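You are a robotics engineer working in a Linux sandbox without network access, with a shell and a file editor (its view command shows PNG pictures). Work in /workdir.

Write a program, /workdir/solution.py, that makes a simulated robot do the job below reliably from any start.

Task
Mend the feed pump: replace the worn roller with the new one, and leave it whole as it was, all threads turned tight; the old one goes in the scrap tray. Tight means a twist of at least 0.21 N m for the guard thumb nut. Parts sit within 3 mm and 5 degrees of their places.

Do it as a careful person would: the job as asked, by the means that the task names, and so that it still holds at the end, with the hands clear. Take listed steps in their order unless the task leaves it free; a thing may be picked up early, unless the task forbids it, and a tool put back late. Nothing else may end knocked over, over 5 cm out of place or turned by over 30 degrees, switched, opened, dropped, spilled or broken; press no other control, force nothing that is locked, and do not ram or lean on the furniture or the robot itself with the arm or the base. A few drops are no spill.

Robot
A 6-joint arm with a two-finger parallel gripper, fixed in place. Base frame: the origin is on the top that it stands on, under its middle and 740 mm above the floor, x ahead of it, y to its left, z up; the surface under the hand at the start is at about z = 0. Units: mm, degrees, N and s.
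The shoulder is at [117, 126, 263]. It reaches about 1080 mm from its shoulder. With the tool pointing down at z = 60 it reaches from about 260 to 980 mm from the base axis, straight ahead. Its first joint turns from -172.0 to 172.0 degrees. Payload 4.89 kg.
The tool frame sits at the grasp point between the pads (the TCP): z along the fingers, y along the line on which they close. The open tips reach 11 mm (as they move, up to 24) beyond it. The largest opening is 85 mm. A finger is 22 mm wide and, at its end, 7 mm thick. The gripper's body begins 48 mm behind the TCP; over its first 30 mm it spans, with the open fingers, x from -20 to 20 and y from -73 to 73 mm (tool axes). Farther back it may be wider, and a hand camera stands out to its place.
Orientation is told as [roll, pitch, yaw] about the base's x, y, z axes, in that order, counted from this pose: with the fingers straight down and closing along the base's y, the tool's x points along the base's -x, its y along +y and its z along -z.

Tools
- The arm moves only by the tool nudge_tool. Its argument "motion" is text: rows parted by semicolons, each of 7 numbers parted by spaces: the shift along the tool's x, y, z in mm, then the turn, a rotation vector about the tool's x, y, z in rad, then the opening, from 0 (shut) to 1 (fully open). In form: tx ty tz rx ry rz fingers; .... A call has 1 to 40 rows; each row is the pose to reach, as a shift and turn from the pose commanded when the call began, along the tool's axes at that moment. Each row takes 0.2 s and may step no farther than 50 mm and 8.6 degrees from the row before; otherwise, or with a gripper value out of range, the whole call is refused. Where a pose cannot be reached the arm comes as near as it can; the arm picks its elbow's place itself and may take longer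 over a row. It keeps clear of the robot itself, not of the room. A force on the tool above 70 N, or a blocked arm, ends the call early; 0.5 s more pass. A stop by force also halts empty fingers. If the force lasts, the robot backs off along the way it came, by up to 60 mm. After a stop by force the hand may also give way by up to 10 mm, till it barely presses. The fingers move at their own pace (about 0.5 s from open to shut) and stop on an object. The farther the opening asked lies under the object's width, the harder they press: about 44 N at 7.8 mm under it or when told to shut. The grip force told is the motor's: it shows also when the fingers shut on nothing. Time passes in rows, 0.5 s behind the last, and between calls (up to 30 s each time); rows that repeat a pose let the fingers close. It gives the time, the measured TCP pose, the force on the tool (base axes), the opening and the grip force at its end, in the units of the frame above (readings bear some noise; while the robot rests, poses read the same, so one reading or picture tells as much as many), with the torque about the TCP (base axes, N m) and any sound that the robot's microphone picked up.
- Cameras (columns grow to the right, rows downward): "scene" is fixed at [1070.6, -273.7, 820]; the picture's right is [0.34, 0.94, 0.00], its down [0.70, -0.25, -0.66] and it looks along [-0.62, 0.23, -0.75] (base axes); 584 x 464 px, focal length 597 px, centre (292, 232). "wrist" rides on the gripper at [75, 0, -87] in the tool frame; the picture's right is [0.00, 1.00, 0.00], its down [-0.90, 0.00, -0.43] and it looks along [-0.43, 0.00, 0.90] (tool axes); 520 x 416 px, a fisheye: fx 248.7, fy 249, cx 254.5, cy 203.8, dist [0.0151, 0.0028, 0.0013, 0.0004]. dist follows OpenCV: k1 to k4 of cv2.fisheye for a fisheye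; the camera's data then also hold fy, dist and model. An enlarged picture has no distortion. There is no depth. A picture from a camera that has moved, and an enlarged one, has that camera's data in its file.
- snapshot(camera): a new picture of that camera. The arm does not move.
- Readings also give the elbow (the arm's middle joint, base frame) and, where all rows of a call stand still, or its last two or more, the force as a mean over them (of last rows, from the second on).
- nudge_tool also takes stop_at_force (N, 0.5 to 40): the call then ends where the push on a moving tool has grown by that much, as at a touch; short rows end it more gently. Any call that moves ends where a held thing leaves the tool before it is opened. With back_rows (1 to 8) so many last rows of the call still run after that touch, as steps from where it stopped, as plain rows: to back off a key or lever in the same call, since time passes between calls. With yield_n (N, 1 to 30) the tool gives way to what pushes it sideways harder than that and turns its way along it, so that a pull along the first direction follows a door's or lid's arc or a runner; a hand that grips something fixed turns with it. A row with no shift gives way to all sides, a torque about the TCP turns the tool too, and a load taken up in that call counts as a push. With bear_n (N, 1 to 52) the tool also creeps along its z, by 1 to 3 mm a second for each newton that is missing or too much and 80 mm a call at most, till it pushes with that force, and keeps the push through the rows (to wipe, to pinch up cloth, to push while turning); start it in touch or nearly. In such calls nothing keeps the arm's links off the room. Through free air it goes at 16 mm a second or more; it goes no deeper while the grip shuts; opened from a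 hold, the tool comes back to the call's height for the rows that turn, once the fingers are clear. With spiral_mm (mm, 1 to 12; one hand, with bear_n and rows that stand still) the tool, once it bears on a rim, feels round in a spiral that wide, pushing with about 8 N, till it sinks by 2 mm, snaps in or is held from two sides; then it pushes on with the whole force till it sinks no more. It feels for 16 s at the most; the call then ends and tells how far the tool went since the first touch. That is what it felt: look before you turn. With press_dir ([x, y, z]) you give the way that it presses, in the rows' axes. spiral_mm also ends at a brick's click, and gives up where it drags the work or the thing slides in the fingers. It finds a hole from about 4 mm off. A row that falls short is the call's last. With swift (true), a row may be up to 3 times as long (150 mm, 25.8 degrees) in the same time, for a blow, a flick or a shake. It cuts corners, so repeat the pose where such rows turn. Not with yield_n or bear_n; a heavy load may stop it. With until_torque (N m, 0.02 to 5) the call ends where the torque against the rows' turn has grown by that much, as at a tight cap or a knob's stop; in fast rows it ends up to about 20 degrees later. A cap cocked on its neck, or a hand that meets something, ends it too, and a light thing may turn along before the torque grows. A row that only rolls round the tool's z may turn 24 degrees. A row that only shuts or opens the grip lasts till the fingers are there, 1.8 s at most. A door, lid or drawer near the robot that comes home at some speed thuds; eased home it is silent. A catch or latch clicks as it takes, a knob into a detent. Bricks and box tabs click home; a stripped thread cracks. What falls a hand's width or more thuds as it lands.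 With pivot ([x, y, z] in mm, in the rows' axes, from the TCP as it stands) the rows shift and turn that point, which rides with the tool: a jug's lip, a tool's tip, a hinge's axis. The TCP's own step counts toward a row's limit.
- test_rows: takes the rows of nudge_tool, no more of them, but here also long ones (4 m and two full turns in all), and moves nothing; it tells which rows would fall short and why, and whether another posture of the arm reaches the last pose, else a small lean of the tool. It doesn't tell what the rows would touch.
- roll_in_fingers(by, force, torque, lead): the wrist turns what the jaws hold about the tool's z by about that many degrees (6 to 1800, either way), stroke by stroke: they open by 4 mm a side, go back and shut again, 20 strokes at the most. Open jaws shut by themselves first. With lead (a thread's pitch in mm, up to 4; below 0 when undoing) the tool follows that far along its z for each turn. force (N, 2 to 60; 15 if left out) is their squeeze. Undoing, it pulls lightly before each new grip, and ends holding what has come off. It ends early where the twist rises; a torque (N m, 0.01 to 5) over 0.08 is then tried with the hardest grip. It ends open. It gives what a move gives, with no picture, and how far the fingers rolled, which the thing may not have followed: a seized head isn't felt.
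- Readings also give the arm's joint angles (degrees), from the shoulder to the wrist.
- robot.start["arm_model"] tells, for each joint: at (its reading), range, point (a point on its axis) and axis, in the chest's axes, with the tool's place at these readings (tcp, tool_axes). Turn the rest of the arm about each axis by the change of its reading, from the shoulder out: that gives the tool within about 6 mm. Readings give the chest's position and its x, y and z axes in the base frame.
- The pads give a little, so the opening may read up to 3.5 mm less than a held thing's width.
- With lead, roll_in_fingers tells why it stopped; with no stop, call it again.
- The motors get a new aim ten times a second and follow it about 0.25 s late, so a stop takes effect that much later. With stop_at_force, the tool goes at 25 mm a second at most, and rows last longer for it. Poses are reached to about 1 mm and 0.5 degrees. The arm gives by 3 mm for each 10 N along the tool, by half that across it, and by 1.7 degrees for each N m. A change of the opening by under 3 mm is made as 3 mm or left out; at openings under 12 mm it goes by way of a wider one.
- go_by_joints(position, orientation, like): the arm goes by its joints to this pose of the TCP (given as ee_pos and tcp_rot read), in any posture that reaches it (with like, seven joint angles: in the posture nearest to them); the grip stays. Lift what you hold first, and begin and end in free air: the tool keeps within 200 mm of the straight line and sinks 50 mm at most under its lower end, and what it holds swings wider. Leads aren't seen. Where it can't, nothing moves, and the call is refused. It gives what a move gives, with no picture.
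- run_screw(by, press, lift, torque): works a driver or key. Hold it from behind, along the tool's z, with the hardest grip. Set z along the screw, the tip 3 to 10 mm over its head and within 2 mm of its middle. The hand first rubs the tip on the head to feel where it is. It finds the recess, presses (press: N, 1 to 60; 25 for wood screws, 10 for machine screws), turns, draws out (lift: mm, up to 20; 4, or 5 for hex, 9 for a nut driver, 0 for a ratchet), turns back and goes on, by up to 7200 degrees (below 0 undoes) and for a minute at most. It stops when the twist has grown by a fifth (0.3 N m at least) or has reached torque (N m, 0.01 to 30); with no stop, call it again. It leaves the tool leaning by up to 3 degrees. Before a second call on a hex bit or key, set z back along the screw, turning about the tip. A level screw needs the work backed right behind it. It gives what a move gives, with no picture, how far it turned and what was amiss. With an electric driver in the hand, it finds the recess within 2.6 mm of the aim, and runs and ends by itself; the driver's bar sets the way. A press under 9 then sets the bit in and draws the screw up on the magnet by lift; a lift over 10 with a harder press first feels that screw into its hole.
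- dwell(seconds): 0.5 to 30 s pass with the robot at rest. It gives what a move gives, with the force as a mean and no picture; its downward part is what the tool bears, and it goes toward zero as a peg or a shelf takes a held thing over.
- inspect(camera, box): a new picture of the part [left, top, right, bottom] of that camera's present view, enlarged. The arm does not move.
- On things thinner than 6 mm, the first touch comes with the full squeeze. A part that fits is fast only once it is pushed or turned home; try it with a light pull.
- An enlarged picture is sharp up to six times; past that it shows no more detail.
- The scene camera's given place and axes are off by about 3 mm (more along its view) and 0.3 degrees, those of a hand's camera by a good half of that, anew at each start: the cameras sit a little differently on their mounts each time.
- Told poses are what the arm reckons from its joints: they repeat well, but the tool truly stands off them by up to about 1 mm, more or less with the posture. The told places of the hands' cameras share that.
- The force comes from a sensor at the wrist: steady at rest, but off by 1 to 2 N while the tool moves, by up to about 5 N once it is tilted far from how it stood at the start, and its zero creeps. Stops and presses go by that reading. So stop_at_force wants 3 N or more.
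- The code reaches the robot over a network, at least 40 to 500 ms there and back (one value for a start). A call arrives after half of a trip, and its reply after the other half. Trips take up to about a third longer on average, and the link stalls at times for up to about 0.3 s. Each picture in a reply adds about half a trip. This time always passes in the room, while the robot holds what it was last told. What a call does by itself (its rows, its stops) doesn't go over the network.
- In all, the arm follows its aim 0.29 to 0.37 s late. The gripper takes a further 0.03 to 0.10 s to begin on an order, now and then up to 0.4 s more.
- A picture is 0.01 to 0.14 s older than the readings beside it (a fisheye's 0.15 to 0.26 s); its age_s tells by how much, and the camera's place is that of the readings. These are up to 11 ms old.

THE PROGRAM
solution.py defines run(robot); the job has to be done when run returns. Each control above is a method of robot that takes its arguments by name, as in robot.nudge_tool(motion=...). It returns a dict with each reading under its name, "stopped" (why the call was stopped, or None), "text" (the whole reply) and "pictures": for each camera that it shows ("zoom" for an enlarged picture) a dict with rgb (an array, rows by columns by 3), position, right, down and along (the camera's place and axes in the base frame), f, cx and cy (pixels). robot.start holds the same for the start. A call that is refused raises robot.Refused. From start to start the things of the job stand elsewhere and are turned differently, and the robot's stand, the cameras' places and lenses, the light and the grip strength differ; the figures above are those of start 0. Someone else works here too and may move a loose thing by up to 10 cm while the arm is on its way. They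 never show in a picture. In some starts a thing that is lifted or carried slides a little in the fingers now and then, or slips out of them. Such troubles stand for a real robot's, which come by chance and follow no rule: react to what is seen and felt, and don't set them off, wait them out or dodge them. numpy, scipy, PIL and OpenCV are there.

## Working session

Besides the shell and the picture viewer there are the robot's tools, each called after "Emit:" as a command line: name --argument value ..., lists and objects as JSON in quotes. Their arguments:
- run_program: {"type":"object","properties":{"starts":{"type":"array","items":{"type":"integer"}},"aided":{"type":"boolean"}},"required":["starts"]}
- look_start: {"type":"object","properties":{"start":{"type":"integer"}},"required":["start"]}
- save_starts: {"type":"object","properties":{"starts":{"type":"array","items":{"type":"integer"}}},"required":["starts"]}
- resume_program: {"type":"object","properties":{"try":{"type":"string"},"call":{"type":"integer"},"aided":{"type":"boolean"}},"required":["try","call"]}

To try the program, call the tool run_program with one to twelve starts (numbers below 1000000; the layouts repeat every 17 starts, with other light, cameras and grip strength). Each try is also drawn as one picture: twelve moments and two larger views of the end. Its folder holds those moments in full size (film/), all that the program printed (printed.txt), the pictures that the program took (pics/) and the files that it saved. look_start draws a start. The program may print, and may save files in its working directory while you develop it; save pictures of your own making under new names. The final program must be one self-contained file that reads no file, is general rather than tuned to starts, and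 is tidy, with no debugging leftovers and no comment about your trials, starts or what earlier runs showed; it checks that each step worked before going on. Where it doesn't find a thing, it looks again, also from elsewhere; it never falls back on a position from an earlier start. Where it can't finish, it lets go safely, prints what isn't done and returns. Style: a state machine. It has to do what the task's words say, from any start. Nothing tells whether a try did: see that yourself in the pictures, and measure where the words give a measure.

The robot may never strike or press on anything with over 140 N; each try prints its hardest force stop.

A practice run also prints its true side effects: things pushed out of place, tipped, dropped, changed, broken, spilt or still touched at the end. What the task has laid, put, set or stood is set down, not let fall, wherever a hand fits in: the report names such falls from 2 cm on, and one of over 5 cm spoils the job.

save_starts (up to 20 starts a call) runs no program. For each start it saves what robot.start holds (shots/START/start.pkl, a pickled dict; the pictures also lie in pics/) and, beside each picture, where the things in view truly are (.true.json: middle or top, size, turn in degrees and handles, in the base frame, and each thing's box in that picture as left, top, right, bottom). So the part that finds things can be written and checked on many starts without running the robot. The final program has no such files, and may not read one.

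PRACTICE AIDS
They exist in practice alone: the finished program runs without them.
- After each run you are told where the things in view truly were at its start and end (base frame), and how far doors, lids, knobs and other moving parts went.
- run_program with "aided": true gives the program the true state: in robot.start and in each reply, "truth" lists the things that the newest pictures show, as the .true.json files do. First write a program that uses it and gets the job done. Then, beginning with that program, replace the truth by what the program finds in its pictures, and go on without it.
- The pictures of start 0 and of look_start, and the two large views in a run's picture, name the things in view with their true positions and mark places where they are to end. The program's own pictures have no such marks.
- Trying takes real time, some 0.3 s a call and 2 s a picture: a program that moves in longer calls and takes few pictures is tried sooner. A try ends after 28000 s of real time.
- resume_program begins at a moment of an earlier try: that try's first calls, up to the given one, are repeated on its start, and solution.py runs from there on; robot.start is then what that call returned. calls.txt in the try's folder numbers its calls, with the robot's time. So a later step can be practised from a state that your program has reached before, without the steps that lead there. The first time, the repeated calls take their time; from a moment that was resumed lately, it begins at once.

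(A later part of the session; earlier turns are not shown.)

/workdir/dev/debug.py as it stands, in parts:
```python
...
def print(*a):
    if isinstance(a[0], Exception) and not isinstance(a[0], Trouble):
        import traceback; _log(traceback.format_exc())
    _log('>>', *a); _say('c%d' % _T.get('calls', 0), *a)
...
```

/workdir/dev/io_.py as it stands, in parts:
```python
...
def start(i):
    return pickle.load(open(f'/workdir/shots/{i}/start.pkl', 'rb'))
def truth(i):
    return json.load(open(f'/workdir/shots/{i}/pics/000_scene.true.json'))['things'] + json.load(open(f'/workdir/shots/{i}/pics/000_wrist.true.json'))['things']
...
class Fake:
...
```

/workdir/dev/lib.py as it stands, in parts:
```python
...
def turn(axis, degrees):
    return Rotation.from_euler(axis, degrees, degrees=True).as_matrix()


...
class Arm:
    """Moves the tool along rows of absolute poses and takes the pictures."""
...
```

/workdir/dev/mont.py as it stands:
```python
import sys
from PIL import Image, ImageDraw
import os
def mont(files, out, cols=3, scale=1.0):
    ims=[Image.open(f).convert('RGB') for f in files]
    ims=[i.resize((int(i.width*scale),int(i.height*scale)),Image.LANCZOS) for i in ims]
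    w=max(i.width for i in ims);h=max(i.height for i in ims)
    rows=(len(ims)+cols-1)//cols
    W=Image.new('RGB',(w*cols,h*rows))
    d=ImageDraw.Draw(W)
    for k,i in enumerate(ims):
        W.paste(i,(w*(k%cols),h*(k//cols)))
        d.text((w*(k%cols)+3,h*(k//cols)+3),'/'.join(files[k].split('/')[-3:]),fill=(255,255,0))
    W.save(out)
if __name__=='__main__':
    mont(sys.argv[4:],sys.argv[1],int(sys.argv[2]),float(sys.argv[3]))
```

```bash
cd /workdir; cat src/g_job.py
```

```text
# ---------------------------------------------------------------- the job

PITCH = 1.25
THREAD = 8.0  # how high a nut sits over its seat at the start of the thread
TIGHT = 0.40  # N m, with a margin over what is asked
MOST_VISITS = 10  # of one state for one part


class Job(Worker):
    """The state machine. Each state does one step, checks it and returns the next state."""

    def __init__(self, robot):
        super().__init__(robot)
        self.to_remove = [*self.nuts, self.guard, self.spider, self.worn]
        self.to_fit = [self.new, self.spider, self.guard, *self.nuts]
        self.surveyed = False
        self.sought = None  # the thing that has to be found again

    # ---- finding

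    def survey(self):
        """Find the pump, the tray and the new roller, and map the free places."""
        start, bench = self.robot.start, self.bench
        views = [View(start["pictures"]["scene"], start)]
        rough = bench.blobs(views[0], self.pump, [], DECK_Z) + bench.blobs(self.arm.lens, self.pump, [], DECK_Z)
        missing = [self.pump, self.tray, self.new]
        for view in self.overviews(np.array(rough[0][:2]) if rough else self.arm.aim[:2, 3]):
            views.append(view)
            missing = [thing for thing in missing if not self.spot(thing, view)]
            if not missing and len(views) > 3:
                bench.observe(views, self.known())
                return self.calibrate
        print("not found yet:", ", ".join(thing.name for thing in missing))
        return self.survey

    def calibrate(self):
        """Look at the pump from three sides, which tells how the hand camera really sits."""
        arm, pump, solids, views = self.arm, self.pump, self.shape_of(self.pump), []
        for angle, height in ((-20, 250), (70, 200), (160, 200)):
            arm.through(self.way_to(arm.with_wrist(pointing_down((*pump.pose[:2, 3], height), 0), angle)), FULL_OPENING)
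            views.append(self.close_up(pump, pump.pose, 14))
        fit = Fit(views, solids, search(views[0], solids, pump.pose, 8), mount=arm.mount, reaches=(10, 8, 6, 4, 3, 2, 2))
        either_way = (fit.pose, fit.pose @ flat(0, 0, 0, 180))
        pump.pose = max(either_way, key=lambda m: Fit(views, solids, m, reaches=(2,)).match)
        if min(Fit([view], solids, pump.pose, (0.2, 0.2, 0, 0, 0, 0), reaches=(2,)).match for view in views) < GOOD_MATCH:
            return self.survey
        arm.mount, self.surveyed = fit.mount, True
        return self.choose

    def find_again(self):
        """Search for a thing that is not where it was: near there first, then all over the bench."""
        thing = self.pump if self.sought in self.parts and self.sought.fitted else self.sought
        for middle in (thing.pose[:3, 3], self.pump.pose[:3, 3]):
            for view in self.overviews(middle):
                if self.spot(thing, view):
                    self.bench.observe([view], self.known(), around=thing.pose[:3, 3])
                    return self.choose
        return self.find_again

    def tell_worn(self):
        """See which of the three rollers is the brown one."""
        arm, pump = self.arm, self.pump
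        arm.through(self.way_to(pointing_down((*pump.pose[:2, 3], CARRY_Z), yaw_of(arm.aim))), 60)
        self.look_again(pump)
        view, warmth = self.close_up(pump, pump.pose), []
        for pin in PINS:
            face = [(*np.add(pin, polar(7, a)), SPIDER_Z) for a in range(0, 360, 20)]
            red, _, blue = np.median(view.read(view.rgb, view.project(apply(pump.pose, face))), axis=0)
            warmth.append(math.log((red + 8) / (blue + 8)))
        *sound, worn = np.argsort(warmth)
        if warmth[worn] - warmth[sound[1]] < 0.15:
            raise Trouble("no roller looks worn")
        self.worn.seat = self.new.seat = flat(*PINS[worn], ROLLER_Z, PIN_ANGLES[worn])
        pump.solids = DRIVE + [s for k in sound for s in placed(NEW_ROLLER[:1], flat(*PINS[k], ROLLER_Z))]
        return self.choose

    # ---- what comes next

    def choose(self):
        """Pick the next step from what is still to do."""
        if not self.to_remove and not self.to_fit:
            return self.finish
        part = self.part = (self.to_remove or self.to_fit)[0]
        if self.in_hand is not None:
            if part.fitted:
                return self.release
            if part is self.worn:
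                return self.scrap
            return self.slip_on if not self.to_remove and self.held_plainly() else self.park
        if not part.fitted:
            return self.fetch
        if not self.to_remove:
            return self.screw_on if part in self.nuts else self.check_seat
        if part.seat is None:
            return self.tell_worn
        return self.unscrew if part in self.nuts else self.lift_off

    def release(self):
        self.let_go()
        return self.choose

    # ---- taking apart

    def grip_nut(self, angle):
        """Take hold of the nut on its stud, with the wrist at this angle."""
        nut = self.part
        self.known()
        self.reach_for(nut, self.arm.with_wrist(nut.pose @ nut.plain_holds()[0], angle))
        self.take_hold(nut)

    def swing_back(self, axis, angle, z):
        """Rows that open the fingers, turn the wrist to an angle at a height, and shut them again."""
        arm, wide = self.arm, 38.0
        here = pointing_down((*axis, z), yaw_of(arm.aim))
        back = arm.leg(here, arm.with_wrist(here, angle))
        return [(here, 0), (here, wide)] + [(m, wide) for m in back + back[-1:]] + [(back[-1], 0)]

    def stroke(self, start, angle, roll=23.0):
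        """Rows that turn a held nut till the wrist is at an angle, following its thread."""
        end = self.arm.with_wrist(start, angle)
        spin = self.arm.spin(start, end)
        return [(m, 0) for m in self.arm.leg(start, shifted(end, PITCH * spin / 360 * UP), spin=spin, roll=roll)]

    def unscrew(self):
        """Turn a nut off stroke by stroke; a light pull after each tells whether it is free."""
        arm, nut = self.arm, self.part
        self.grip_nut(WRIST_LIMIT)
        axis, rows = arm.aim[:2, 3], []
        for _ in range(14):
            rows += self.stroke(rows[-1][0] if rows else arm.aim, -WRIST_LIMIT)
            level = rows[-1][0][2, 3]
            stopped = arm.follow(rows + [(shifted(rows[-1][0], 2.2 * UP), 0)] * 2)
            arm.check_grip(stopped)
            if stopped:
                break
            if arm.tool[2, 3] > level + 1.3:
                nut.fitted, nut.pose = False, None
                if not arm.feel(14 * UP, 9):
                    return self.park
                nut.fitted = True
            rows = self.swing_back(axis, WRIST_LIMIT, level)
        self.let_go()
        raise Trouble("the %s does not come off" % nut.name)

    def lift_off(self):
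        """Draw the guard, the spider or the worn roller off its studs or pins."""
        part = self.part
        self.known()
        self.reach_for(part, self.plan_grasp(part))
        self.take_hold(part)
        part.fitted, part.pose, part.first_hold = False, None, yaw_of(np.linalg.inv(self.in_hand))
        if self.arm.feel((part.travel + 4) * UP, 15):
            self.let_go()
            part.fitted = True
            raise Trouble("the %s sticks" % part.name)
        return self.choose

    def park(self):
        """Set the held part down, for later or to take it anew."""
        self.put_down()
        if self.part in self.to_remove and self.part is not self.worn:
            self.to_remove.remove(self.part)
        return self.choose

    def scrap(self):
        """Set the worn roller down in the middle of the tray."""
        arm, part, tray = self.arm, self.part, self.tray
        level = pointing_down((0, 0, 4), 0)
        level = shifted(level, -part.lowest(level @ self.in_hand) * UP + 4 * UP)
        tools = np.array([tray.pose @ flat(0, 0, 0, yaw) @ level for yaw in range(0, 360, 15)])
        place = self.roomiest(tools, part.opening, self.room(but=tray))
        if place is None:
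            raise Trouble("the tray is out of reach")
        over_tray = np.linalg.inv(tray.pose) @ place
        arm.through(self.way_to(at_height(place, CARRY_Z)))
        self.look_again(tray, 14)
        arm.move(shifted(tray.pose @ over_tray, 40 * UP))
        self.look_again(tray)
        self.set_down(4)
        self.to_remove.remove(part)
        return self.choose

    # ---- putting together

    def fetch(self):
        """Pick a loose part up."""
        part = self.part
        self.reach_for(part, self.plan_grasp(part))
        self.take_hold(part)
        part.pose = None
        return self.choose

    def seat_for_tool(self, turned):
        """The tool pose that puts the held part on its seat, with the tool turned about this far on the pump."""
        part = self.part
        seat = self.pump.pose @ part.seat
        yaw = yaw_of(self.pump.pose) + turned
        if part.period:
            yaw -= wrap(yaw_of(pointing_down((0, 0, 0), yaw) @ self.in_hand) - yaw_of(seat), part.period)
        tool = pointing_down((0, 0, 0), yaw)
        return shifted(tool, seat[:3, 3] - (tool @ self.in_hand)[:3, 3])

    def above_seat(self):
        """How high the held part's foot is over its seat."""
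        return (self.arm.tool @ self.in_hand)[2, 3] - self.part.seat[2, 3]

    def plan_fitting(self):
        """The tool's pose that fits the held part, turned as it was before if that can be."""
        arm, part = self.arm, self.part
        seat = self.pump.pose @ part.seat
        if part in self.nuts:
            return arm.with_wrist(seat @ part.plain_holds()[0], -WRIST_LIMIT)
        holds = part.plain_holds(None if part.period else (0, 180))
        as_before = [part.period and abs(wrap(yaw_of(hold @ self.in_hand))) < 30 for hold in holds]
        tool = self.roomiest(seat @ holds, part.opening, self.room(wary=False), 100.0 * np.array(as_before, bool))
        if tool is None:
            raise Trouble("the fingers cannot get at the seat of the %s" % part.name)
        return tool

    def lower_onto_seat(self):
        """Lower the held part and ease it past its chamfers; tell whether it went on."""
        arm, part = self.arm, self.part
        home = THREAD + 2 if part in self.nuts else 2
        for twist, force in ((0, 5), (1.3, 6), (-2.6, 6)) if part.period else ((0, 5), (0, 9)):
            if twist:
                arm.follow([(arm.aim @ flat(0, 0, 0, twist), 0)])
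            arm.feel(-(self.above_seat() + 3) * UP, force, step=3)
            if self.above_seat() > home:
                self.watch_held()
            if self.above_seat() < home:
                return True
        return False

    def slip_on(self):
        """Put the held part over its pins or studs and lower it; if it won't go, take it anew."""
        arm, part = self.arm, self.part
        first = self.plan_fitting()
        turned = yaw_of(first) - yaw_of(self.pump.pose)
        arm.through(self.way_to(at_height(self.seat_for_tool(turned), max(CARRY_Z, first[2, 3] + part.travel + 14))))
        self.look_again(self.pump)
        arm.move(shifted(self.seat_for_tool(turned), (part.travel + 14) * UP))
        for offset in [(0, 0)] * 2 + [polar(1.6, a) for a in (0, 180, 90, 270)]:
            if not self.watch_held() or not self.held_plainly():
                return self.park
            self.look_again(self.pump, 4)
            arm.settle(shifted(self.seat_for_tool(turned), (*offset, part.travel + 4)))
            if self.lower_onto_seat():
                break
            arm.feel((part.travel + 5 - self.above_seat()) * UP, 15)
        else:
            return self.park
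        part.fitted = True
        if part in self.nuts:
            return self.screw_on
        self.let_go()
        return self.check_seat

    def screw_on(self):
        """Run the nut down its stud."""
        arm, nut = self.arm, self.part
        if self.in_hand is None:
            self.grip_nut(-WRIST_LIMIT)
        axis = (self.pump.pose @ nut.seat)[:2, 3]
        arm.move(pointing_down(arm.aim[:3, 3] - 0.6 * UP, yaw_of(arm.aim)))
        for _ in range(12):
            if arm.follow(self.stroke(arm.aim, WRIST_LIMIT, 23 if self.above_seat() > 1.5 else 12), until_torque=0.12):
                return self.tighten
            grip = NUT_Z + self.above_seat() + nut.grip_height
            rows = self.swing_back(axis, -WRIST_LIMIT, grip)
            arm.follow([(arm.aim, rows[1][1])] + rows[1:])
            self.in_hand = pose((0, 0, nut.grip_height), DOWN)
        self.let_go()
        raise Trouble("the %s does not take the thread" % nut.name)

    def tighten(self):
        """Turn the nut in small steps till the twist, read at rest, is enough."""
        arm, nut = self.arm, self.part
        arm.check_grip()
        if arm.wrist > WRIST_LIMIT - 50:
            arm.follow(self.swing_back(arm.aim[:2, 3], arm.wrist - 90, arm.aim[2, 3]))
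        for _ in range(16):
            step = 6 if arm.twist < TIGHT - 0.2 else 3
            arm.follow([(pose(arm.aim[:3, 3], turn("z", -step) @ arm.aim[:3, :3]), 0)])
            if arm.twist >= TIGHT:
                print("the %s is tight: %.2f N m" % (nut.name, arm.twist))
                self.let_go()
                return self.check_seat
        arm.follow(self.swing_back(arm.aim[:2, 3], -WRIST_LIMIT, arm.aim[2, 3]))
        return self.screw_on

    def check_seat(self):
        """See that the part lies on its seat."""
        part = self.part
        seat = self.pump.pose @ part.seat
        view = self.close_up(part, seat)
        fit = Fit([view], part.solids, search(view, part.solids, seat, 3), (2, 2, 2, 0, 0, 3 if part.period else 0),
                  reaches=(6, 4, 3, 2))
        if fit.match < 0.5 or np.linalg.norm((fit.pose - seat)[:3, 3]) > 3:
            raise Trouble("the %s is not on its seat" % part.name)
        self.to_fit.remove(part)
        return self.choose

    def finish(self):
        self.withdraw()
        print("The pump is mended.")
        return None

    # ---- when a step fails

    def retrieve(self):
        """Look for a part that has left the fingers."""
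        arm, part = self.arm, self.part
        part.fitted, part.pose, self.in_hand = False, arm.tool, None
        arm.move(at_height(arm.aim, max(arm.aim[2, 3], CARRY_Z)), FULL_OPENING)
        self.sought = part
        return self.find_again

    def give_up(self):
        """Put down what is held, take the hand clear and tell what is left to do."""
        for step in (self.put_aside, self.let_go_below, self.withdraw):
            try:
                step()
            except Exception as trouble:
                print(trouble)
        for part in self.to_remove:
            print("NOT DONE: the %s is not taken off" % part.name)
        for part in self.to_fit:
            print("NOT DONE: the %s is not fitted" % part.name)
        return None

    def put_aside(self):
        if self.in_hand is not None and not self.part.fitted:
            self.put_down()

    def let_go_below(self):
        """Lower what is still held onto whatever is under it, and let go."""
        if self.in_hand is not None:
            self.arm.feel(-self.arm.aim[2, 3] * UP, 4)
            self.let_go()

    def withdraw(self):
        self.arm.move(at_height(self.arm.aim, max(self.arm.aim[2, 3], 260)))

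    def run(self):
        state, visits = self.survey, Counter()
        while state:
            visits[state, self.part] += 1
            if visits[state, self.part] > MOST_VISITS * (10 if state == self.choose else 1):
                state = self.give_up
            try:
                state = state()
            except Dropped:
                print("the %s has left the fingers" % self.part.name)
                state = self.retrieve
            except Missing as trouble:
                print(trouble)
                self.sought, state = trouble.thing, self.find_again
            except Exception as trouble:
                print(trouble)
                state = self.choose if self.surveyed else self.survey


def run(robot):
    Job(robot).run()
```

```bash
cd /workdir; ls runs/015_start26 | head -30; head -40 runs/015_start26/log.txt | cut -c1-260; head -30 runs/015_start26/calls.txt | cut -c1-200; cat dev/build.sh; cat dev/io_.py; ls dev
```

```text
calls.txt
dbg.pkl
film
film.png
fit_001.jpg
fit_003.jpg
fit_005.jpg
fit_006.jpg
fit_007.jpg
fit_010.jpg
fit_011.jpg
fit_012.jpg
fit_013.jpg
fit_014.jpg
fit_015.jpg
fit_016.jpg
fit_017.jpg
fit_018.jpg
fit_019.jpg
fit_020.jpg
fit_022.jpg
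fit_023.jpg
fit_024.jpg
fit_025.jpg
fit_026.jpg
fit_027.jpg
fit_028.jpg
fit_029.jpg
fit_030.jpg
fit_031.jpg
STATE survey None c0 cpu 0
    c1 t3 n10  p[444.8, -130.8, 380.4] r[0.3, 0.1, -19.8] F[0.0, 0.0, -0.1] Tz -0.01 w85.3 j6 -18 
      truth or spider[483, -163, 97]/7/0 p leaflet[465, 113, 133]/17/0 rn roller[503, -177, 73]/7/0 roller[270, -231, 13]/-55/0 roller[467, -181, 73]/7/0 roller[481, -148, 73]/7/0 thumb nut[419, -177, 128]/7/0 thumb nut[550, -160, 128]/7/0 tor guard[484, -169,
      fit#1 body pic3 match 0.84 seen 1.00 p [ 482.5 -167.    -1.3] yaw 6.9 tilt 0.0 moved [ 0.1  0.1 -1.3] 
      fit#2 body pic3 match 0.21 seen 1.00 p [ 460.7 -194.    -2.2] yaw 97.0 tilt 0.0 moved [-0.2 -1.5 -2.2] 
      fit#3 body pic3 match 0.71 seen 1.00 p [ 482.5 -167.1   -1.4] yaw -173.1 tilt 0.0 moved [ 0.1  0.  -1.4] 
      fit#4 body pic3 match 0.19 seen 1.00 p [ 460.7 -194.    -1.8] yaw -83.0 tilt 0.0 moved [-0.2 -1.5 -1.8] 
      fit#5 tray pic4 match 0.49 seen 1.00 p [ 704.3 -180.5    2. ] yaw 50.7 tilt 0.0 moved [-3.8 -0.1  2. ] 
      fit#6 tray pic4 match 0.98 seen 1.00 p [ 727.2 -178.3   -0.5] yaw 140.6 tilt 0.0 moved [-0.4  0.6 -0.5] 
      fit#7 roller pic5 match 0.77 seen 1.00 p [ 267.8 -228.2   -0.8] yaw -0.0 tilt 0.0 moved [ 0.2  0.1 -0.8] 
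      fit#8 roller pic6 match 0.00 seen 1.00 p [ 390.1 -316.2    0. ] yaw -0.0 tilt 0.0 moved [0. 0. 0.] 
      fit#9 roller pic7 match 0.14 seen 1.00 p [ 382.3 -214.2   -0. ] yaw -0.0 tilt 0.0 moved [-0.6  0.5 -0. ] 
    c8 t11 n6  p[310.4, -294.3, 379.9] r[0.3, 0.1, -20.2] F[0.4, 0.4, 0.1] Tz 0.00 w85.3 j6 -50 
      fit#10 roller pic10 match 0.87 seen 1.00 p [ 268.4 -228.6   -1.1] yaw -0.0 tilt 0.0 moved [-0.1  0.1 -1.1] 
    c11 t14 n8  p[622.2, -258.3, 379.2] r[0.2, 0.2, -20.2] F[-0.2, 0.1, 0.2] Tz 0.00 w85.3 j6 -17 
      truth crap tray[729, -180, 15]/-39/0
STATE calibrate None c12 cpu 4
    c13 t17 n6  p[482.2, -167.2, 250.3] r[0.2, -0.1, -19.1] F[0.4, 0.0, -0.2] Tz 0.02 w85.3 j6 -20 
      truth p leaflet[469, 112, 133]/18/0
    c15 t20 n8  p[481.9, -166.7, 200.1] r[0.0, 0.0, -108.6] F[-0.1, -0.4, 0.5] Tz 0.03 w85.3 j6 70 
    c17 t23 n7  p[482.0, -166.8, 200.1] r[0.0, -0.1, 161.2] F[0.6, 0.0, 0.2] Tz 0.00 w85.3 j6 160 
      fit#11 body pic14 match 0.89 seen 0.99 p [ 483.8 -167.9    0. ] yaw 7.0 tilt 0.0 moved [ 2.1 -0.2  0. ] mount [0.84 1.26 0.17] [-0.12 -0.13 -0.09]
      fit#12 body pic14 match 0.89 seen 0.99 p [ 483.8 -167.9    0. ] yaw 7.0 tilt 0.0 moved [ 0. -0.  0.] 
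      fit#13 body pic14 match 0.79 seen 0.99 p [ 483.8 -167.9    0. ] yaw -173.0 tilt 0.0 moved [-0. -0.  0.] 
      fit#14 body pic14 match 0.91 seen 1.00 p [ 483.8 -167.9    0. ] yaw 7.0 tilt 0.0 moved [-0.  0.  0.] 
      fit#15 body pic16 match 0.85 seen 0.96 p [ 483.8 -168.     0. ] yaw 7.0 tilt 0.0 moved [-0.1 -0.1  0. ] 
      fit#16 body pic18 match 0.92 seen 1.00 p [ 483.9 -167.9    0. ] yaw 7.0 tilt 0.0 moved [0.1 0.  0. ] 
STATE unscrew thumb nut 1 c18 cpu 4
    c19 t25 n3  p[417.8, -176.0, 196.7] r[0.1, 0.1, 152.2] F[-0.5, -0.4, -0.2] Tz -0.01 w42.9 j6 162 
      fit#17 body pic20 match 0.91 seen 1.00 p [ 483.7 -167.8    0. ] yaw 7.0 tilt 0.0 moved [-0.1  0.1  0. ] 
    c21 t28 n4  p[418.0, -176.0, 166.0] r[0.1, 0.1, 152.2] F[0.1, -0.4, 0.6] Tz 0.00 w42.9 j6 162 
      fit#18 nut pic22 match 0.83 seen 1.00 p [ 418.4 -176.3  120. ] yaw 7.0 tilt 0.0 moved [-0.1 -0.2  0. ] 
    c23 t30 n2  p[417.9, -175.9, 166.1] r[0.1, 0.1, 152.2] F[0.1, -0.2, 0.6] Tz 0.00 w42.9 j6 162 
    c24 t31 n4 {'stop_at_force': 6} p[418.3, -176.2, 147.2] r[0.1, 0.1, 152.2] F[0.0, 0.1, 0.3] Tz 0.01 w42.9 j6 162 
    c25 t33 n1  p[418.1, -176.2, 147.4] r[0.2, 0.1, 152.3] F[-0.9, 0.2, 1.9] Tz 0.06 w29.6 j6 162 
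    c26 t37 n17  p[418.2, -176.1, 148.4] r[0.1, 0.0, 116.2] F[0.9, -0.6, -6.0] Tz 0.00 w27.5 j6 -162 
    c27 t46 n36  p[418.3, -176.1, 149.2] r[0.0, 0.0, 116.1] F[0.7, -0.8, -6.1] Tz 0.01 w28.7 j6 -162 
    c28 t55 n36  p[418.3, -176.3, 150.6] r[-0.1, -0.1, 116.3] F[0.5, -0.9, -6.3] Tz -0.01 w29.6 j6 -162 
    c29 t64 n36  p[418.1, -175.9, 151.2] r[-0.2, -0.1, 116.0] F[-0.1, -1.1, -5.9] Tz 0.00 w29.9 j6 -162 
    c30 t72 n36  p[418.1, -176.0, 152.6] r[-0.2, 0.0, 116.0] F[0.0, -0.6, -6.0] Tz -0.01 w29.3 j6 -162 
1 2.9 s nudge_tool
2 3.2 s snapshot
3 3.7 s inspect
4 6.5 s inspect
5 7.3 s inspect
6 7.8 s inspect
7 8.3 s inspect
8 10.6 s nudge_tool
9 10.9 s snapshot
10 11.4 s inspect
11 14.1 s nudge_tool
12 14.3 s snapshot
13 16.8 s nudge_tool
14 17.1 s inspect
15 19.8 s nudge_tool
16 20.1 s inspect
17 22.6 s nudge_tool
18 22.9 s inspect
19 25.3 s nudge_tool
20 25.6 s inspect
21 27.7 s nudge_tool
22 28.1 s inspect
23 29.6 s nudge_tool
24 31.3 s nudge_tool
25 32.6 s nudge_tool
26 36.9 s nudge_tool
27 45.8 s nudge_tool
28 54.6 s nudge_tool
29 63.5 s nudge_tool
30 72.4 s nudge_tool
#!/bin/bash
cd /workdir; cat src/[a-z]_*.py > dev/lib.py
if [ "$1" = debug ]; then cat dev/lib.py dev/debug.py > solution.py; fi
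if [ "$1" = final ]; then cp dev/lib.py solution.py; fi
import json, glob, pickle, numpy as np, cv2
def load(path):
    d = json.load(open(path[:-4] + '.json'))
    d['rgb'] = cv2.imread(path)[..., ::-1].copy()
    return d
def start(i):
    return pickle.load(open(f'/workdir/shots/{i}/start.pkl', 'rb'))
def truth(i):
    return json.load(open(f'/workdir/shots/{i}/pics/000_scene.true.json'))['things'] + json.load(open(f'/workdir/shots/{i}/pics/000_wrist.true.json'))['things']
def grid(ims, cols, path='/tmp/m.png', scale=1):
    ims = [cv2.cvtColor(i, cv2.COLOR_GRAY2RGB) if i.ndim == 2 else i for i in ims]
    if scale != 1: ims = [cv2.resize(i, None, fx=scale, fy=scale, interpolation=cv2.INTER_AREA if scale < 1 else cv2.INTER_LINEAR) for i in ims]
    h = max(i.shape[0] for i in ims); w = max(i.shape[1] for i in ims)
    W = np.zeros((h * ((len(ims) + cols - 1) // cols), w * cols, 3), np.uint8)
    for k, i in enumerate(ims):
        W[h*(k//cols):h*(k//cols)+i.shape[0], w*(k%cols):w*(k%cols)+i.shape[1]] = i
    cv2.imwrite(path, W[..., ::-1])
import lib as L
from scipy.spatial.transform import Rotation as Rot
def reading_of(p, opening):
    """tool pose from the wrist camera's told pose"""
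    A = np.array([p['right'], p['down'], p['along']]).T
    s, c = 0.4305, 0.9026
    B = np.array([[0, 1, 0], [-c, 0, -s], [-s, 0, c]]).T
    R = A @ B.T
    t = np.array(p['position']) - R @ [75, 0, -87]
    return {'ee_pos': t, 'tcp_rot': Rot.from_matrix(R @ L.DOWN).as_euler('xyz', degrees=True), 'gripper_width': opening}
def view(path, opening=85, mount=np.zeros(6)):
    p = load(path)
    hand = p['position'][2] < 600
    return L.View(p, reading_of(p, opening), np.array([75,0,-87.]) if hand else None, mount)
def draw(v, solids, m, scale=1, reach=3):
    im = v.rgb.astype(np.uint8).copy()
    im[~v.clear] = im[~v.clear] * 0.7 + np.array([50, 0, 50])
    im = cv2.resize(im, None, fx=scale, fy=scale, interpolation=cv2.INTER_CUBIC)
    if solids is None: return im
    o = L.Outline(v, solids, m)
    if len(o.points):
        off, st = o.nearest_edges(reach)
        for p, d, s in zip(o.pixels, off, st):
            col = (0, 255, 0) if abs(d) < 0.7 and s > 0.025 else (255, 255, 0) if abs(d) < 1.2 and s > .025 else (255, 0, 0)
            q = np.rint((p + .5) * scale - .5).astype(int)
            cv2.circle(im, tuple(q.tolist()), 1 if scale > 1 else 0, col, -1)
    return im
import os
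class Run:
    """views of a debug run"""
    def __init__(s, d):
        s.d = d; s.dbg = pickle.load(open(d + '/dbg.pkl', 'rb')); s.meta = s.dbg['views']
        s.files = []
        for f in sorted(glob.glob(d + '/pics/*.png')):
            if f.endswith('scene.png') and '000_' in f: continue
            j = json.load(open(f[:-4] + '.json'))
            s.files.append((f, j))
        s.file = {}
        used = set()
        for n in sorted(s.meta):
            p = s.meta[n][0]
            for f, j in s.files:
                if f not in used and np.allclose(j['position'], p['position'], atol=1e-3) and abs(j['f'] - p['f']) < 1e-2 and abs(j['cx'] - p['cx']) < 1e-2 and np.allclose(j['along'], p['along'], atol=1e-4):
                    s.file[n] = f; used.add(f); break
    def view(s, n, mount=None):
        p, reading, on_hand, m, truth, state, in_hand = s.meta[n]
        p = dict(p); p['rgb'] = cv2.imread(s.file[n])[..., ::-1].copy()
        if on_hand is True: on_hand = np.array([75, 0, -86.2])
        if on_hand is False: on_hand, m = None, np.zeros(6)
        v = L.View(p, reading, on_hand, m if mount is None else mount)
        v.truth, v.state, v.in_hand, v.n, v.reading = truth, state, in_hand, n, reading
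        return v
class Fake:
    class Refused(Exception): pass
    def __init__(s, start): s.start = start
    def test_rows(s, motion): return {'text': 'every row is in reach'}
def thaw(R, call, layout):
    name, z = R.dbg['saves'][call]
    job = L.Job(Fake(start(layout)))
    by = {t.name: t for t in [job.pump, job.tray, *job.parts]}
    for n, d in z['things'].items():
        for k, v in d.items(): setattr(by[n], k, v)
    job.to_remove = [by[n] for n in z['remove']]; job.to_fit = [by[n] for n in z['fit']]
    job.part = by.get(z['part']); job.in_hand = z['in_hand']
    job.arm.aim, job.arm.opening, job.arm.mount = z['aim'], z['opening'], z['mount']
    n = np.prod(L.Bench.SHAPE)
    job.bench.bare = np.unpackbits(z['bare'])[:n].reshape(L.Bench.SHAPE).astype(bool)
    job.bench.taken = np.unpackbits(z['taken'])[:n].reshape(L.Bench.SHAPE).astype(bool)
    return job
def benchmap(job, but=None):
    h = job.bench.heights(job.known(but))
    im = np.zeros(h.shape + (3,), np.uint8)
    im[job.bench.bare] = (0, 110, 0); im[job.bench.taken] = (70, 70, 70)
    im[h > 0] = (200, 200, 0); im[h > 29] = (255, 120, 0); im[h > 50] = (0, 0, 255); im[h > 200] = (255, 0, 0)
    return np.ascontiguousarray(im[::-1][170:620, 60:400])
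base.py
build.sh
debug.py
dims.py
dims2.py
io_.py
lg.sh
lib.py
mont.py
ortho.py
rect.py
sub.py
```

```bash
cd /workdir; cat dev/debug.py; grep -h "leaflet" runs/01[345]_start*/log.txt | sed -e 's/.*leaflet/leaflet/' | cut -c1-40 | uniq -c | head -60; ls runs
```

```text
# ======== dev instrumentation
import time as _time, os as _os, pickle as _pickle, sys as _sys
_N = [0]
_LOG = open('log.txt', 'w')
_say = print
def _log(*a):
    _say(*a, file=_LOG, flush=True)
def print(*a):
    if isinstance(a[0], Exception) and not isinstance(a[0], Trouble):
        import traceback; _log(traceback.format_exc())
    _log('>>', *a); _say('c%d' % _T.get('calls', 0), *a)
np.set_printoptions(suppress=True)
_T = {}
_plain_run = run
def _draw(v, solids, m, name):
    im = v.rgb.astype(np.uint8).copy()
    im[~v.clear] = im[~v.clear] * 0.8 + np.array([30, 0, 30])
    o = Outline(v, solids, m)
    if len(o.points):
        off, st = o.nearest_edges(3)
        for p, d, s in zip(o.pixels, off, st):
            cv2.circle(im, tuple(np.rint(p).astype(int).tolist()), 1, (0, 255, 0) if abs(d) < 1.2 and s > .025 else (255, 0, 0), -1)
    cv2.imwrite(name, im[..., ::-1], [cv2.IMWRITE_JPEG_QUALITY, 80])
_fit_init = Fit.__init__
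def _fit(self, views, solids, m, *a, **k):
    _fit_init(self, views, solids, m, *a, **k)
    _N[0] += 1
    _log('      fit#%d %s pic%d match %.2f seen %.2f p %s yaw %.1f tilt %.1f moved %s' % (_N[0], solids[0].group, getattr(views[0], 'n', -1), self.match, self.seen, self.pose[:3, 3].round(1), yaw_of(self.pose), tilt_of(self.pose), (self.pose - m)[:3, 3].round(1)), ('mount %s %s' % (self.mount[:3].round(2), np.degrees(self.mount[3:]).round(2))) if k.get('mount') is not None else '')
    if _T.get('draw', True) and self.match > 0.3:
        _draw(views[0], solids, self.pose, 'fit_%03d.jpg' % _N[0])
Fit.__init__ = _fit
_view_init = View.__init__
def _view(self, picture, reading, on_hand=None, mount=np.zeros(6)):
    _view_init(self, picture, reading, on_hand, mount)
    self.n = _T.get('calls', 0)
    _T.setdefault('views', {})[self.n] = ({k: v for k, v in picture.items() if k != 'rgb'}, {k: reading[k] for k in ('ee_pos', 'tcp_rot', 'gripper_width')}, on_hand, mount, _T.get('truth'), _T.get('state'), None if _T.get('job') is None else _T['job'].in_hand)
View.__init__ = _view
class _Spy:
    def __init__(s, robot):
        s._r = robot; s.start = robot.start; s.Refused = robot.Refused
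    def __getattr__(s, name):
        f = getattr(s._r, name)
        def call(**k):
            r = f(**k)
            _T['calls'] = _T.get('calls', 0) + 1
            if r.get('truth'): _T['truth'] = r['truth']
            if name not in ('snapshot', 'inspect', 'test_rows'):
                extra = [l for l in r['text'].split('\n') if l.split(':')[0] not in ('clock', 'ee_pos', 'tcp_rot', 'contact_force', 'ft_torque', 'gripper_width', 'grip_force', 'joint angles', 'elbow', 'chest position', 'chest axes', 'mean force', "joints allow a turn about the tool's z of")]
                _log('    c%d t%.0f n%d %s p%s r%s F%s Tz %.2f w%.1f j6 %.0f %s' % (_T['calls'], r['clock'], k.get('motion', '').count(';') + 1, {a: b for a, b in k.items() if a != 'motion'} or '', r['ee_pos'], r['tcp_rot'], r['contact_force'], r['ft_torque'][2], r['gripper_width'], r['joint angles'][-1], ' | '.join(extra).replace("the commanded pose now lies on the row's line, as far along as the tool got", 'LINE').replace('the force on the tool changed by as much as was asked', 'FORCE')))
            elif r.get('truth'):
                now = sorted((t['name'][-9:], t['centre'], t['yaw'], t['tilt']) for t in r['truth'] if 'centre' in t)
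                seen = _T.setdefault('seen', set())
                new = [t for t in now if str(t) not in seen]
                seen.update(str(t) for t in now)
                if new: _log('      truth', ' '.join('%s%s/%d/%d' % (n, [int(v) for v in c], y, t) for n, c, y, t in new))
            return r
        return call
def _trace(name):
    f = getattr(Job, name)
    def g(self, *a, **k):
        _T['state'] = (name, self.part and self.part.name); _T['job'] = self
        _log('STATE', name, self.part and self.part.name, 'c%d' % _T.get('calls', 0), 'cpu %.0f' % _time.process_time())
        if not a:
            keep = self.robot, self.arm.robot, self.arm.lens
            self.robot = self.arm.robot = self.arm.lens = None
            _T.setdefault('saves', {})[_T.get('calls', 0)] = (name, _freeze(self))
            self.robot, self.arm.robot, self.arm.lens = keep
        return f(self, *a, **k)
    g.__name__ = name
    setattr(Job, name, g)
def _freeze(job):
    things = {t.name: {k: v for k, v in vars(t).items() if k in ('pose', 'seat', 'fitted', 'first_hold')} for t in [job.pump, job.tray, *job.parts]}
    import copy
    return copy.deepcopy(dict(things=things, remove=[p.name for p in job.to_remove], fit=[p.name for p in job.to_fit], part=job.part and job.part.name, in_hand=job.in_hand, aim=job.arm.aim, opening=job.arm.opening, mount=job.arm.mount, bare=np.packbits(job.bench.bare), taken=np.packbits(job.bench.taken), extra={k: v for k, v in vars(job).items() if k in ('axis', 'gripped')}))
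for _n in ('survey', 'calibrate', 'unscrew', 'tell_worn', 'lift_off', 'park', 'scrap', 'fetch', 'slip_on', 'screw_on', 'finish', 'retrieve', 'tighten', 'check_seat', 'stand_up', 'inspect_work', 'regrip', 'find_again', 'give_up', 'locate'):
    if hasattr(Job, _n): _trace(_n)
MOST_VISITS = 5
def run(robot):
    try:
        _plain_run(_Spy(robot))
    except Exception:
        import traceback; _log(traceback.format_exc()); raise
    finally:
        _pickle.dump({k: _T.get(k) for k in ('views', 'saves')}, open('dbg.pkl', 'wb'))
      1 leaflet[558, 235, 133]/13/0 rn roller[49
      1 leaflet[653, -34, 133]/-43/0 rn roller[5
      1 leaflet[565, 177, 133]/21/0
      1 leaflet[571, 193, 133]/4/0 rn roller[524
      1 leaflet[447, -83, 133]/-43/0 rn roller[3
      1 leaflet[582, 255, 133]/15/0 rn roller[55
      1 leaflet[512, 127, 133]/4/0 rn roller[590
      1 leaflet[667, 117, 133]/-14/0 rn roller[4
      1 leaflet[730, -177, 133]/-60/0 rn roller[
      1 leaflet[594, 106, 133]/-10/0 rn roller[6
      1 leaflet[641, 81, 133]/-21/0 rn roller[62
      1 leaflet[465, 113, 133]/17/0 rn roller[50
      1 leaflet[469, 112, 133]/18/0
      1 leaflet[565, 177, 133]/21/0
      1 leaflet[465, 113, 133]/17/0 rn roller[50
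      1 leaflet[469, 112, 133]/18/0
      1 leaflet[468, 113, 133]/17/0
      1 leaflet[447, -83, 133]/-43/0 rn roller[3
      1 leaflet[586, 125, 133]/18/0 rn roller[61
      1 leaflet[515, 255, 133]/7/0 rn roller[571
      1 leaflet[539, 251, 133]/-5/0 rn roller[45
      1 leaflet[570, 114, 133]/-4/0 rn roller[55
      1 leaflet[601, 258, 133]/11/0 rn roller[45
002_start1
003_start2
004_start2
005_start2
006_start2
007_start0
007_start1
007_start10
007_start12
007_start14
007_start3
007_start5
007_start6
008_start2
009_start0
009_start1
009_start3
009_start5
010_start0
011_start0
012_start0
012_start1
012_start3
012_start5
013_start0
013_start1
013_start3
013_start5
014_start10
014_start11
014_start2
014_start4
014_start6
014_start7
014_start8
014_start9
015_start20
015_start26
015_start27
015_start29
015_start30
015_start31
015_start32
015_start33
```

View /workdir/runs/015_start26/film.png

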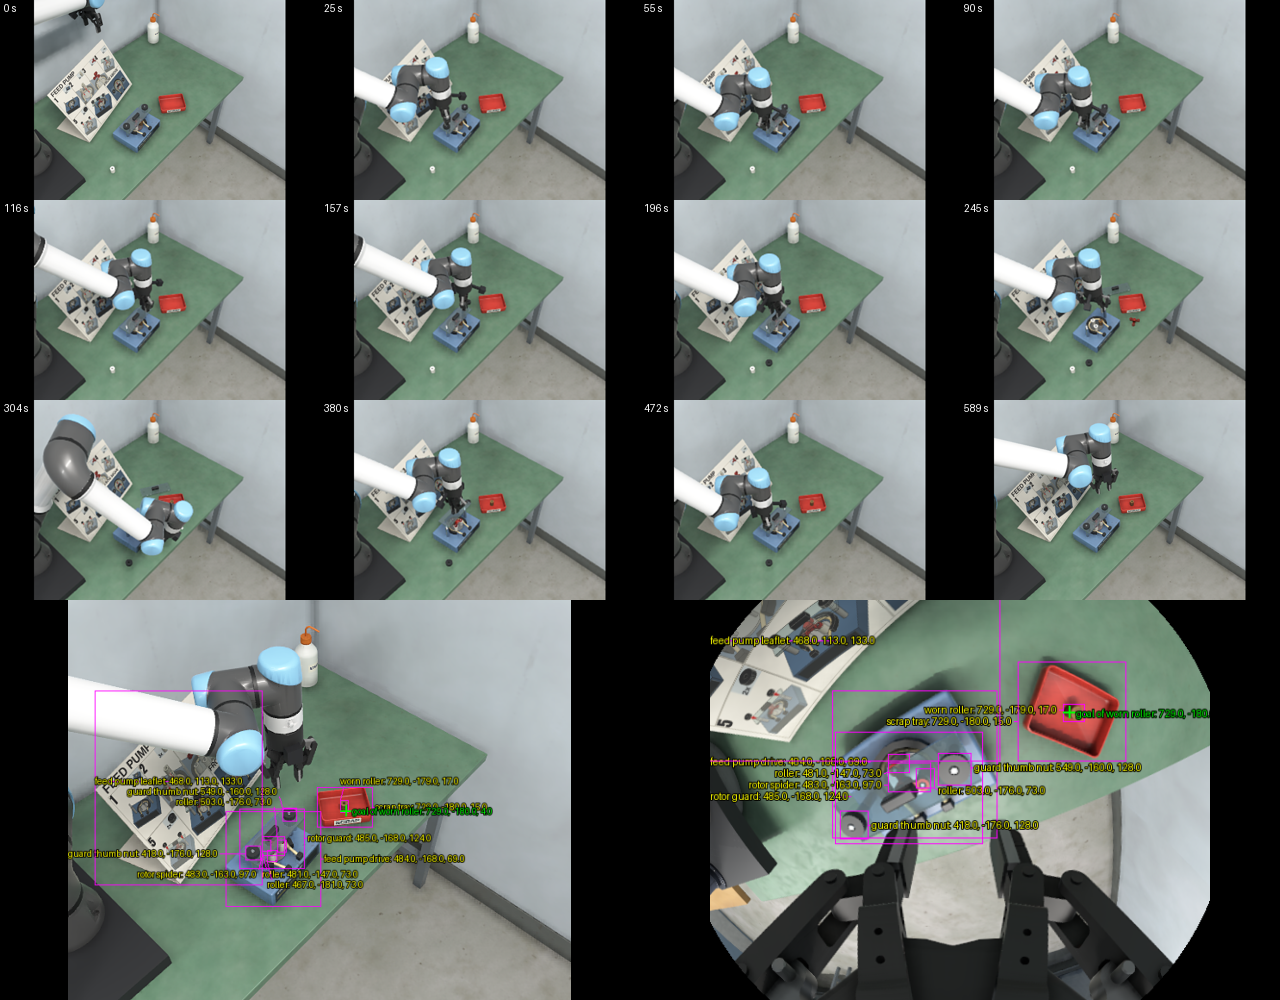

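```bash
cd /workdir/dev; cat > /tmp/t.py <<'E'
import sys; sys.path.insert(0,'/workdir/dev')
from io_ import *
np.set_printoptions(suppress=True, precision=1, linewidth=200)
s=start(9); print(s['arm_model'], s['chest position'], s['elbow'], s['joint angles'])
for i in range(17):
    s=start(i); a=L.Arm(Fake(s))
    T={t['name']:t for t in truth(i)}
    lf=[t for n,t in T.items() if 'leaflet' in n][0]
    c=np.array(lf['centre']); sz=lf['size']; R=L.turn('z',lf['yaw'])
    cs=np.array([c+R@[x*sz[0]/2,y*sz[1]/2,0] for x in(-1,1) for y in(-1,1)])
    d=cs[:,:2]-a.foot
    k=np.argsort(np.linalg.norm(d,axis=1))[:2]
    print(i,a.foot,s['chest position'][2],c,sz,lf['yaw'],'near corners r',np.linalg.norm(d[k],axis=1),'brg',np.degrees(np.arctan2(d[k,1],d[k,0])), 'pump',[t['centre'][:2] for n,t in T.items() if 'drive' in n])
E
python3 /tmp/t.py; ls ../runs/015_start26/film
```

```text
{'at': [10.16, 13.82, 0.0, 87.99, 101.82, 89.95, 10.1], 'range': [[-170.0, 170.0], [-95.0, 112.0], [0.0, 0.0], [2.0, 164.0], [-66.0, 273.0], [-170.0, 170.0], [-175.0, 175.0]], 'point': [[60.0, 0.0, 0.0], [35.6, 135.8, 0.0], [35.6, 135.8, 0.0], [158.7, 24.8, 412.7], [536.4, 92.5, 332.5], [514.0, 217.5, 332.5], [612.4, 235.3, 232.5]], 'axis': [[0.0, 0.0, 1.0], [-0.1765, 0.9843, 0.0], [0.0, 0.0, 0.0], [-0.1765, 0.9843, 0.0], [0.1765, -0.9843, 0.0], [-0.9843, -0.1765, -0.0002], [0.0, 0.0008, -1.0]], 'slides': [False, False, False, False, False, False, False], 'tcp': [612.4, 235.4, 90.5], 'tool_axes': [[-1.0, -0.0012, 0.0], [-0.0012, 1.0, 0.0008], [0.0, 0.0008, -1.0]]} [-0.1, 0.1, 263.1] [158.9, 25.0, 675.9] [10.2, 13.8, 0.0, 88.0, 101.8, 90.0, 10.1]
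0 [60.   0.2] 262.9 [558. 235. 133.] [420.0, 193.0, 265.0] 13.0 near corners r [328.7 391.3] brg [16.5 46. ] pump [[472.0, -46.0]]
00_0s.png
01_25s.png
02_55s.png
03_90s.png
04_116s.png
05_157s.png
06_196s.png
07_245s.png
08_304s.png
09_380s.png
10_472s.png
11_589s.pngTraceback (most recent call last):
  File "/tmp/t.py", line 8, in <module>
    lf=[t for n,t in T.items() if 'leaflet' in n][0]
       ~~~~~~~~~~~~~~~~~~~~~~~~~~~~~~~~~~~~~~~~~~^^^
IndexError: list index out of range
```

```bash
cd /workdir/dev; cat > /tmp/t.py <<'E'
import sys; sys.path.insert(0,'/workdir/dev')
from io_ import *
import re
np.set_printoptions(suppress=True, precision=1, linewidth=200)
for i in range(17):
    s=start(i); a=L.Arm(Fake(s))
    T={t['name']:t for t in truth(i)}
    lf=[t for n,t in T.items() if 'leaflet' in n]
    if not lf: print(i,'none', list(T)); continue
    lf=lf[0]
    c=np.array(lf['centre']); sz=lf['size']; R=L.turn('z',lf['yaw'])
    cs=np.array([c+R@[x*sz[0]/2,y*sz[1]/2,0] for x in(-1,1) for y in(-1,1)])
    d=cs[:,:2]-a.foot
    k=np.argsort(np.linalg.norm(d,axis=1))[:2]
    print(i,a.foot,s['chest position'][2],c,sz,lf['yaw'],'near corners r',np.linalg.norm(d[k],axis=1),'brg',np.degrees(np.arctan2(d[k,1],d[k,0])), 'pump',[t['centre'][:2] for n,t in T.items() if 'drive' in n])
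E
python3 /tmp/t.py; python3 mont.py /tmp/m.png 2 1.3 ../runs/015_start26/film/00_0s.png ../runs/015_start26/film/08_304s.png ../runs/015_start26/pics/000_scene.png ../runs/015_start26/film/01_25s.png
```

```text
0 [60.   0.2] 262.9 [558. 235. 133.] [420.0, 193.0, 265.0] 13.0 near corners r [328.7 391.3] brg [16.5 46. ] pump [[472.0, -46.0]]
1 none ['feed pump drive', 'roller', 'rotor spider', 'rotor guard', 'guard thumb nut', 'worn roller', 'scrap tray inside']
2 [60.1  0. ] 262.9 [512. 127. 133.] [420.0, 193.0, 265.0] 4.0 near corners r [249.7 314.7] brg [ 3.7 41.5] pump [[570.0, -153.0]]
3 none ['feed pump drive', 'roller', 'rotor spider', 'rotor guard', 'guard thumb nut', 'worn roller', 'scrap tray inside']
4 none ['feed pump drive', 'roller', 'rotor spider', 'rotor guard', 'guard thumb nut', 'worn roller', 'scrap tray inside']
5 none ['feed pump drive', 'roller', 'rotor spider', 'rotor guard', 'guard thumb nut', 'worn roller', 'scrap tray inside', 'scrap tray']
6 [60.   0.2] 262.9 [ 730. -177.  133.] [420.0, 193.0, 265.0] -60.0 near corners r [483.4 650.7] brg [-5.2  4.7] pump [[508.0, -342.0]]
7 [60.   0.1] 262.9 [594. 106. 133.] [420.0, 193.0, 265.0] -10.0 near corners r [314.  417.9] brg [ 8.7 34.6] pump [[588.0, -188.0]]
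8 none ['feed pump drive', 'roller', 'rotor spider', 'rotor guard', 'guard thumb nut', 'worn roller', 'scrap tray inside']
9 [59.9  0.1] 263.1 [465. 113. 133.] [420.0, 193.0, 265.0] 17.0 near corners r [227.3 236. ] brg [39.2 -9.9] pump [[484.0, -169.0]]
10 none ['feed pump drive', 'roller', 'rotor spider', 'rotor guard', 'guard thumb nut', 'worn roller', 'scrap tray inside']
11 none ['feed pump drive', 'roller', 'rotor spider', 'rotor guard', 'guard thumb nut', 'worn roller', 'scrap tray inside']
12 [60.1 -0.2] 263.2 [586. 125. 133.] [420.0, 193.0, 265.0] 18.0 near corners r [333.1 357.4] brg [27.2 -5.1] pump [[605.0, -157.0]]
13 none ['feed pump drive', 'roller', 'rotor spider', 'rotor guard', 'guard thumb nut', 'worn roller', 'scrap tray inside']
14 [59.9  0. ] 263.0 [539. 251. 133.] [420.0, 193.0, 265.0] -5.0 near corners r [313.6 459.3] brg [33.5 52.7] pump [[437.0, -54.0]]
15 [60.1  0. ] 262.9 [570. 114. 133.] [420.0, 193.0, 265.0] -4.0 near corners r [295.5 380.7] brg [ 6.3 36.2] pump [[544.0, -217.0]]
16 [60.   0.1] 263.0 [601. 258. 133.] [420.0, 193.0, 265.0] 11.0 near corners r [374.1 444.8] brg [19.2 44.6] pump [[442.0, 1.0]]
```

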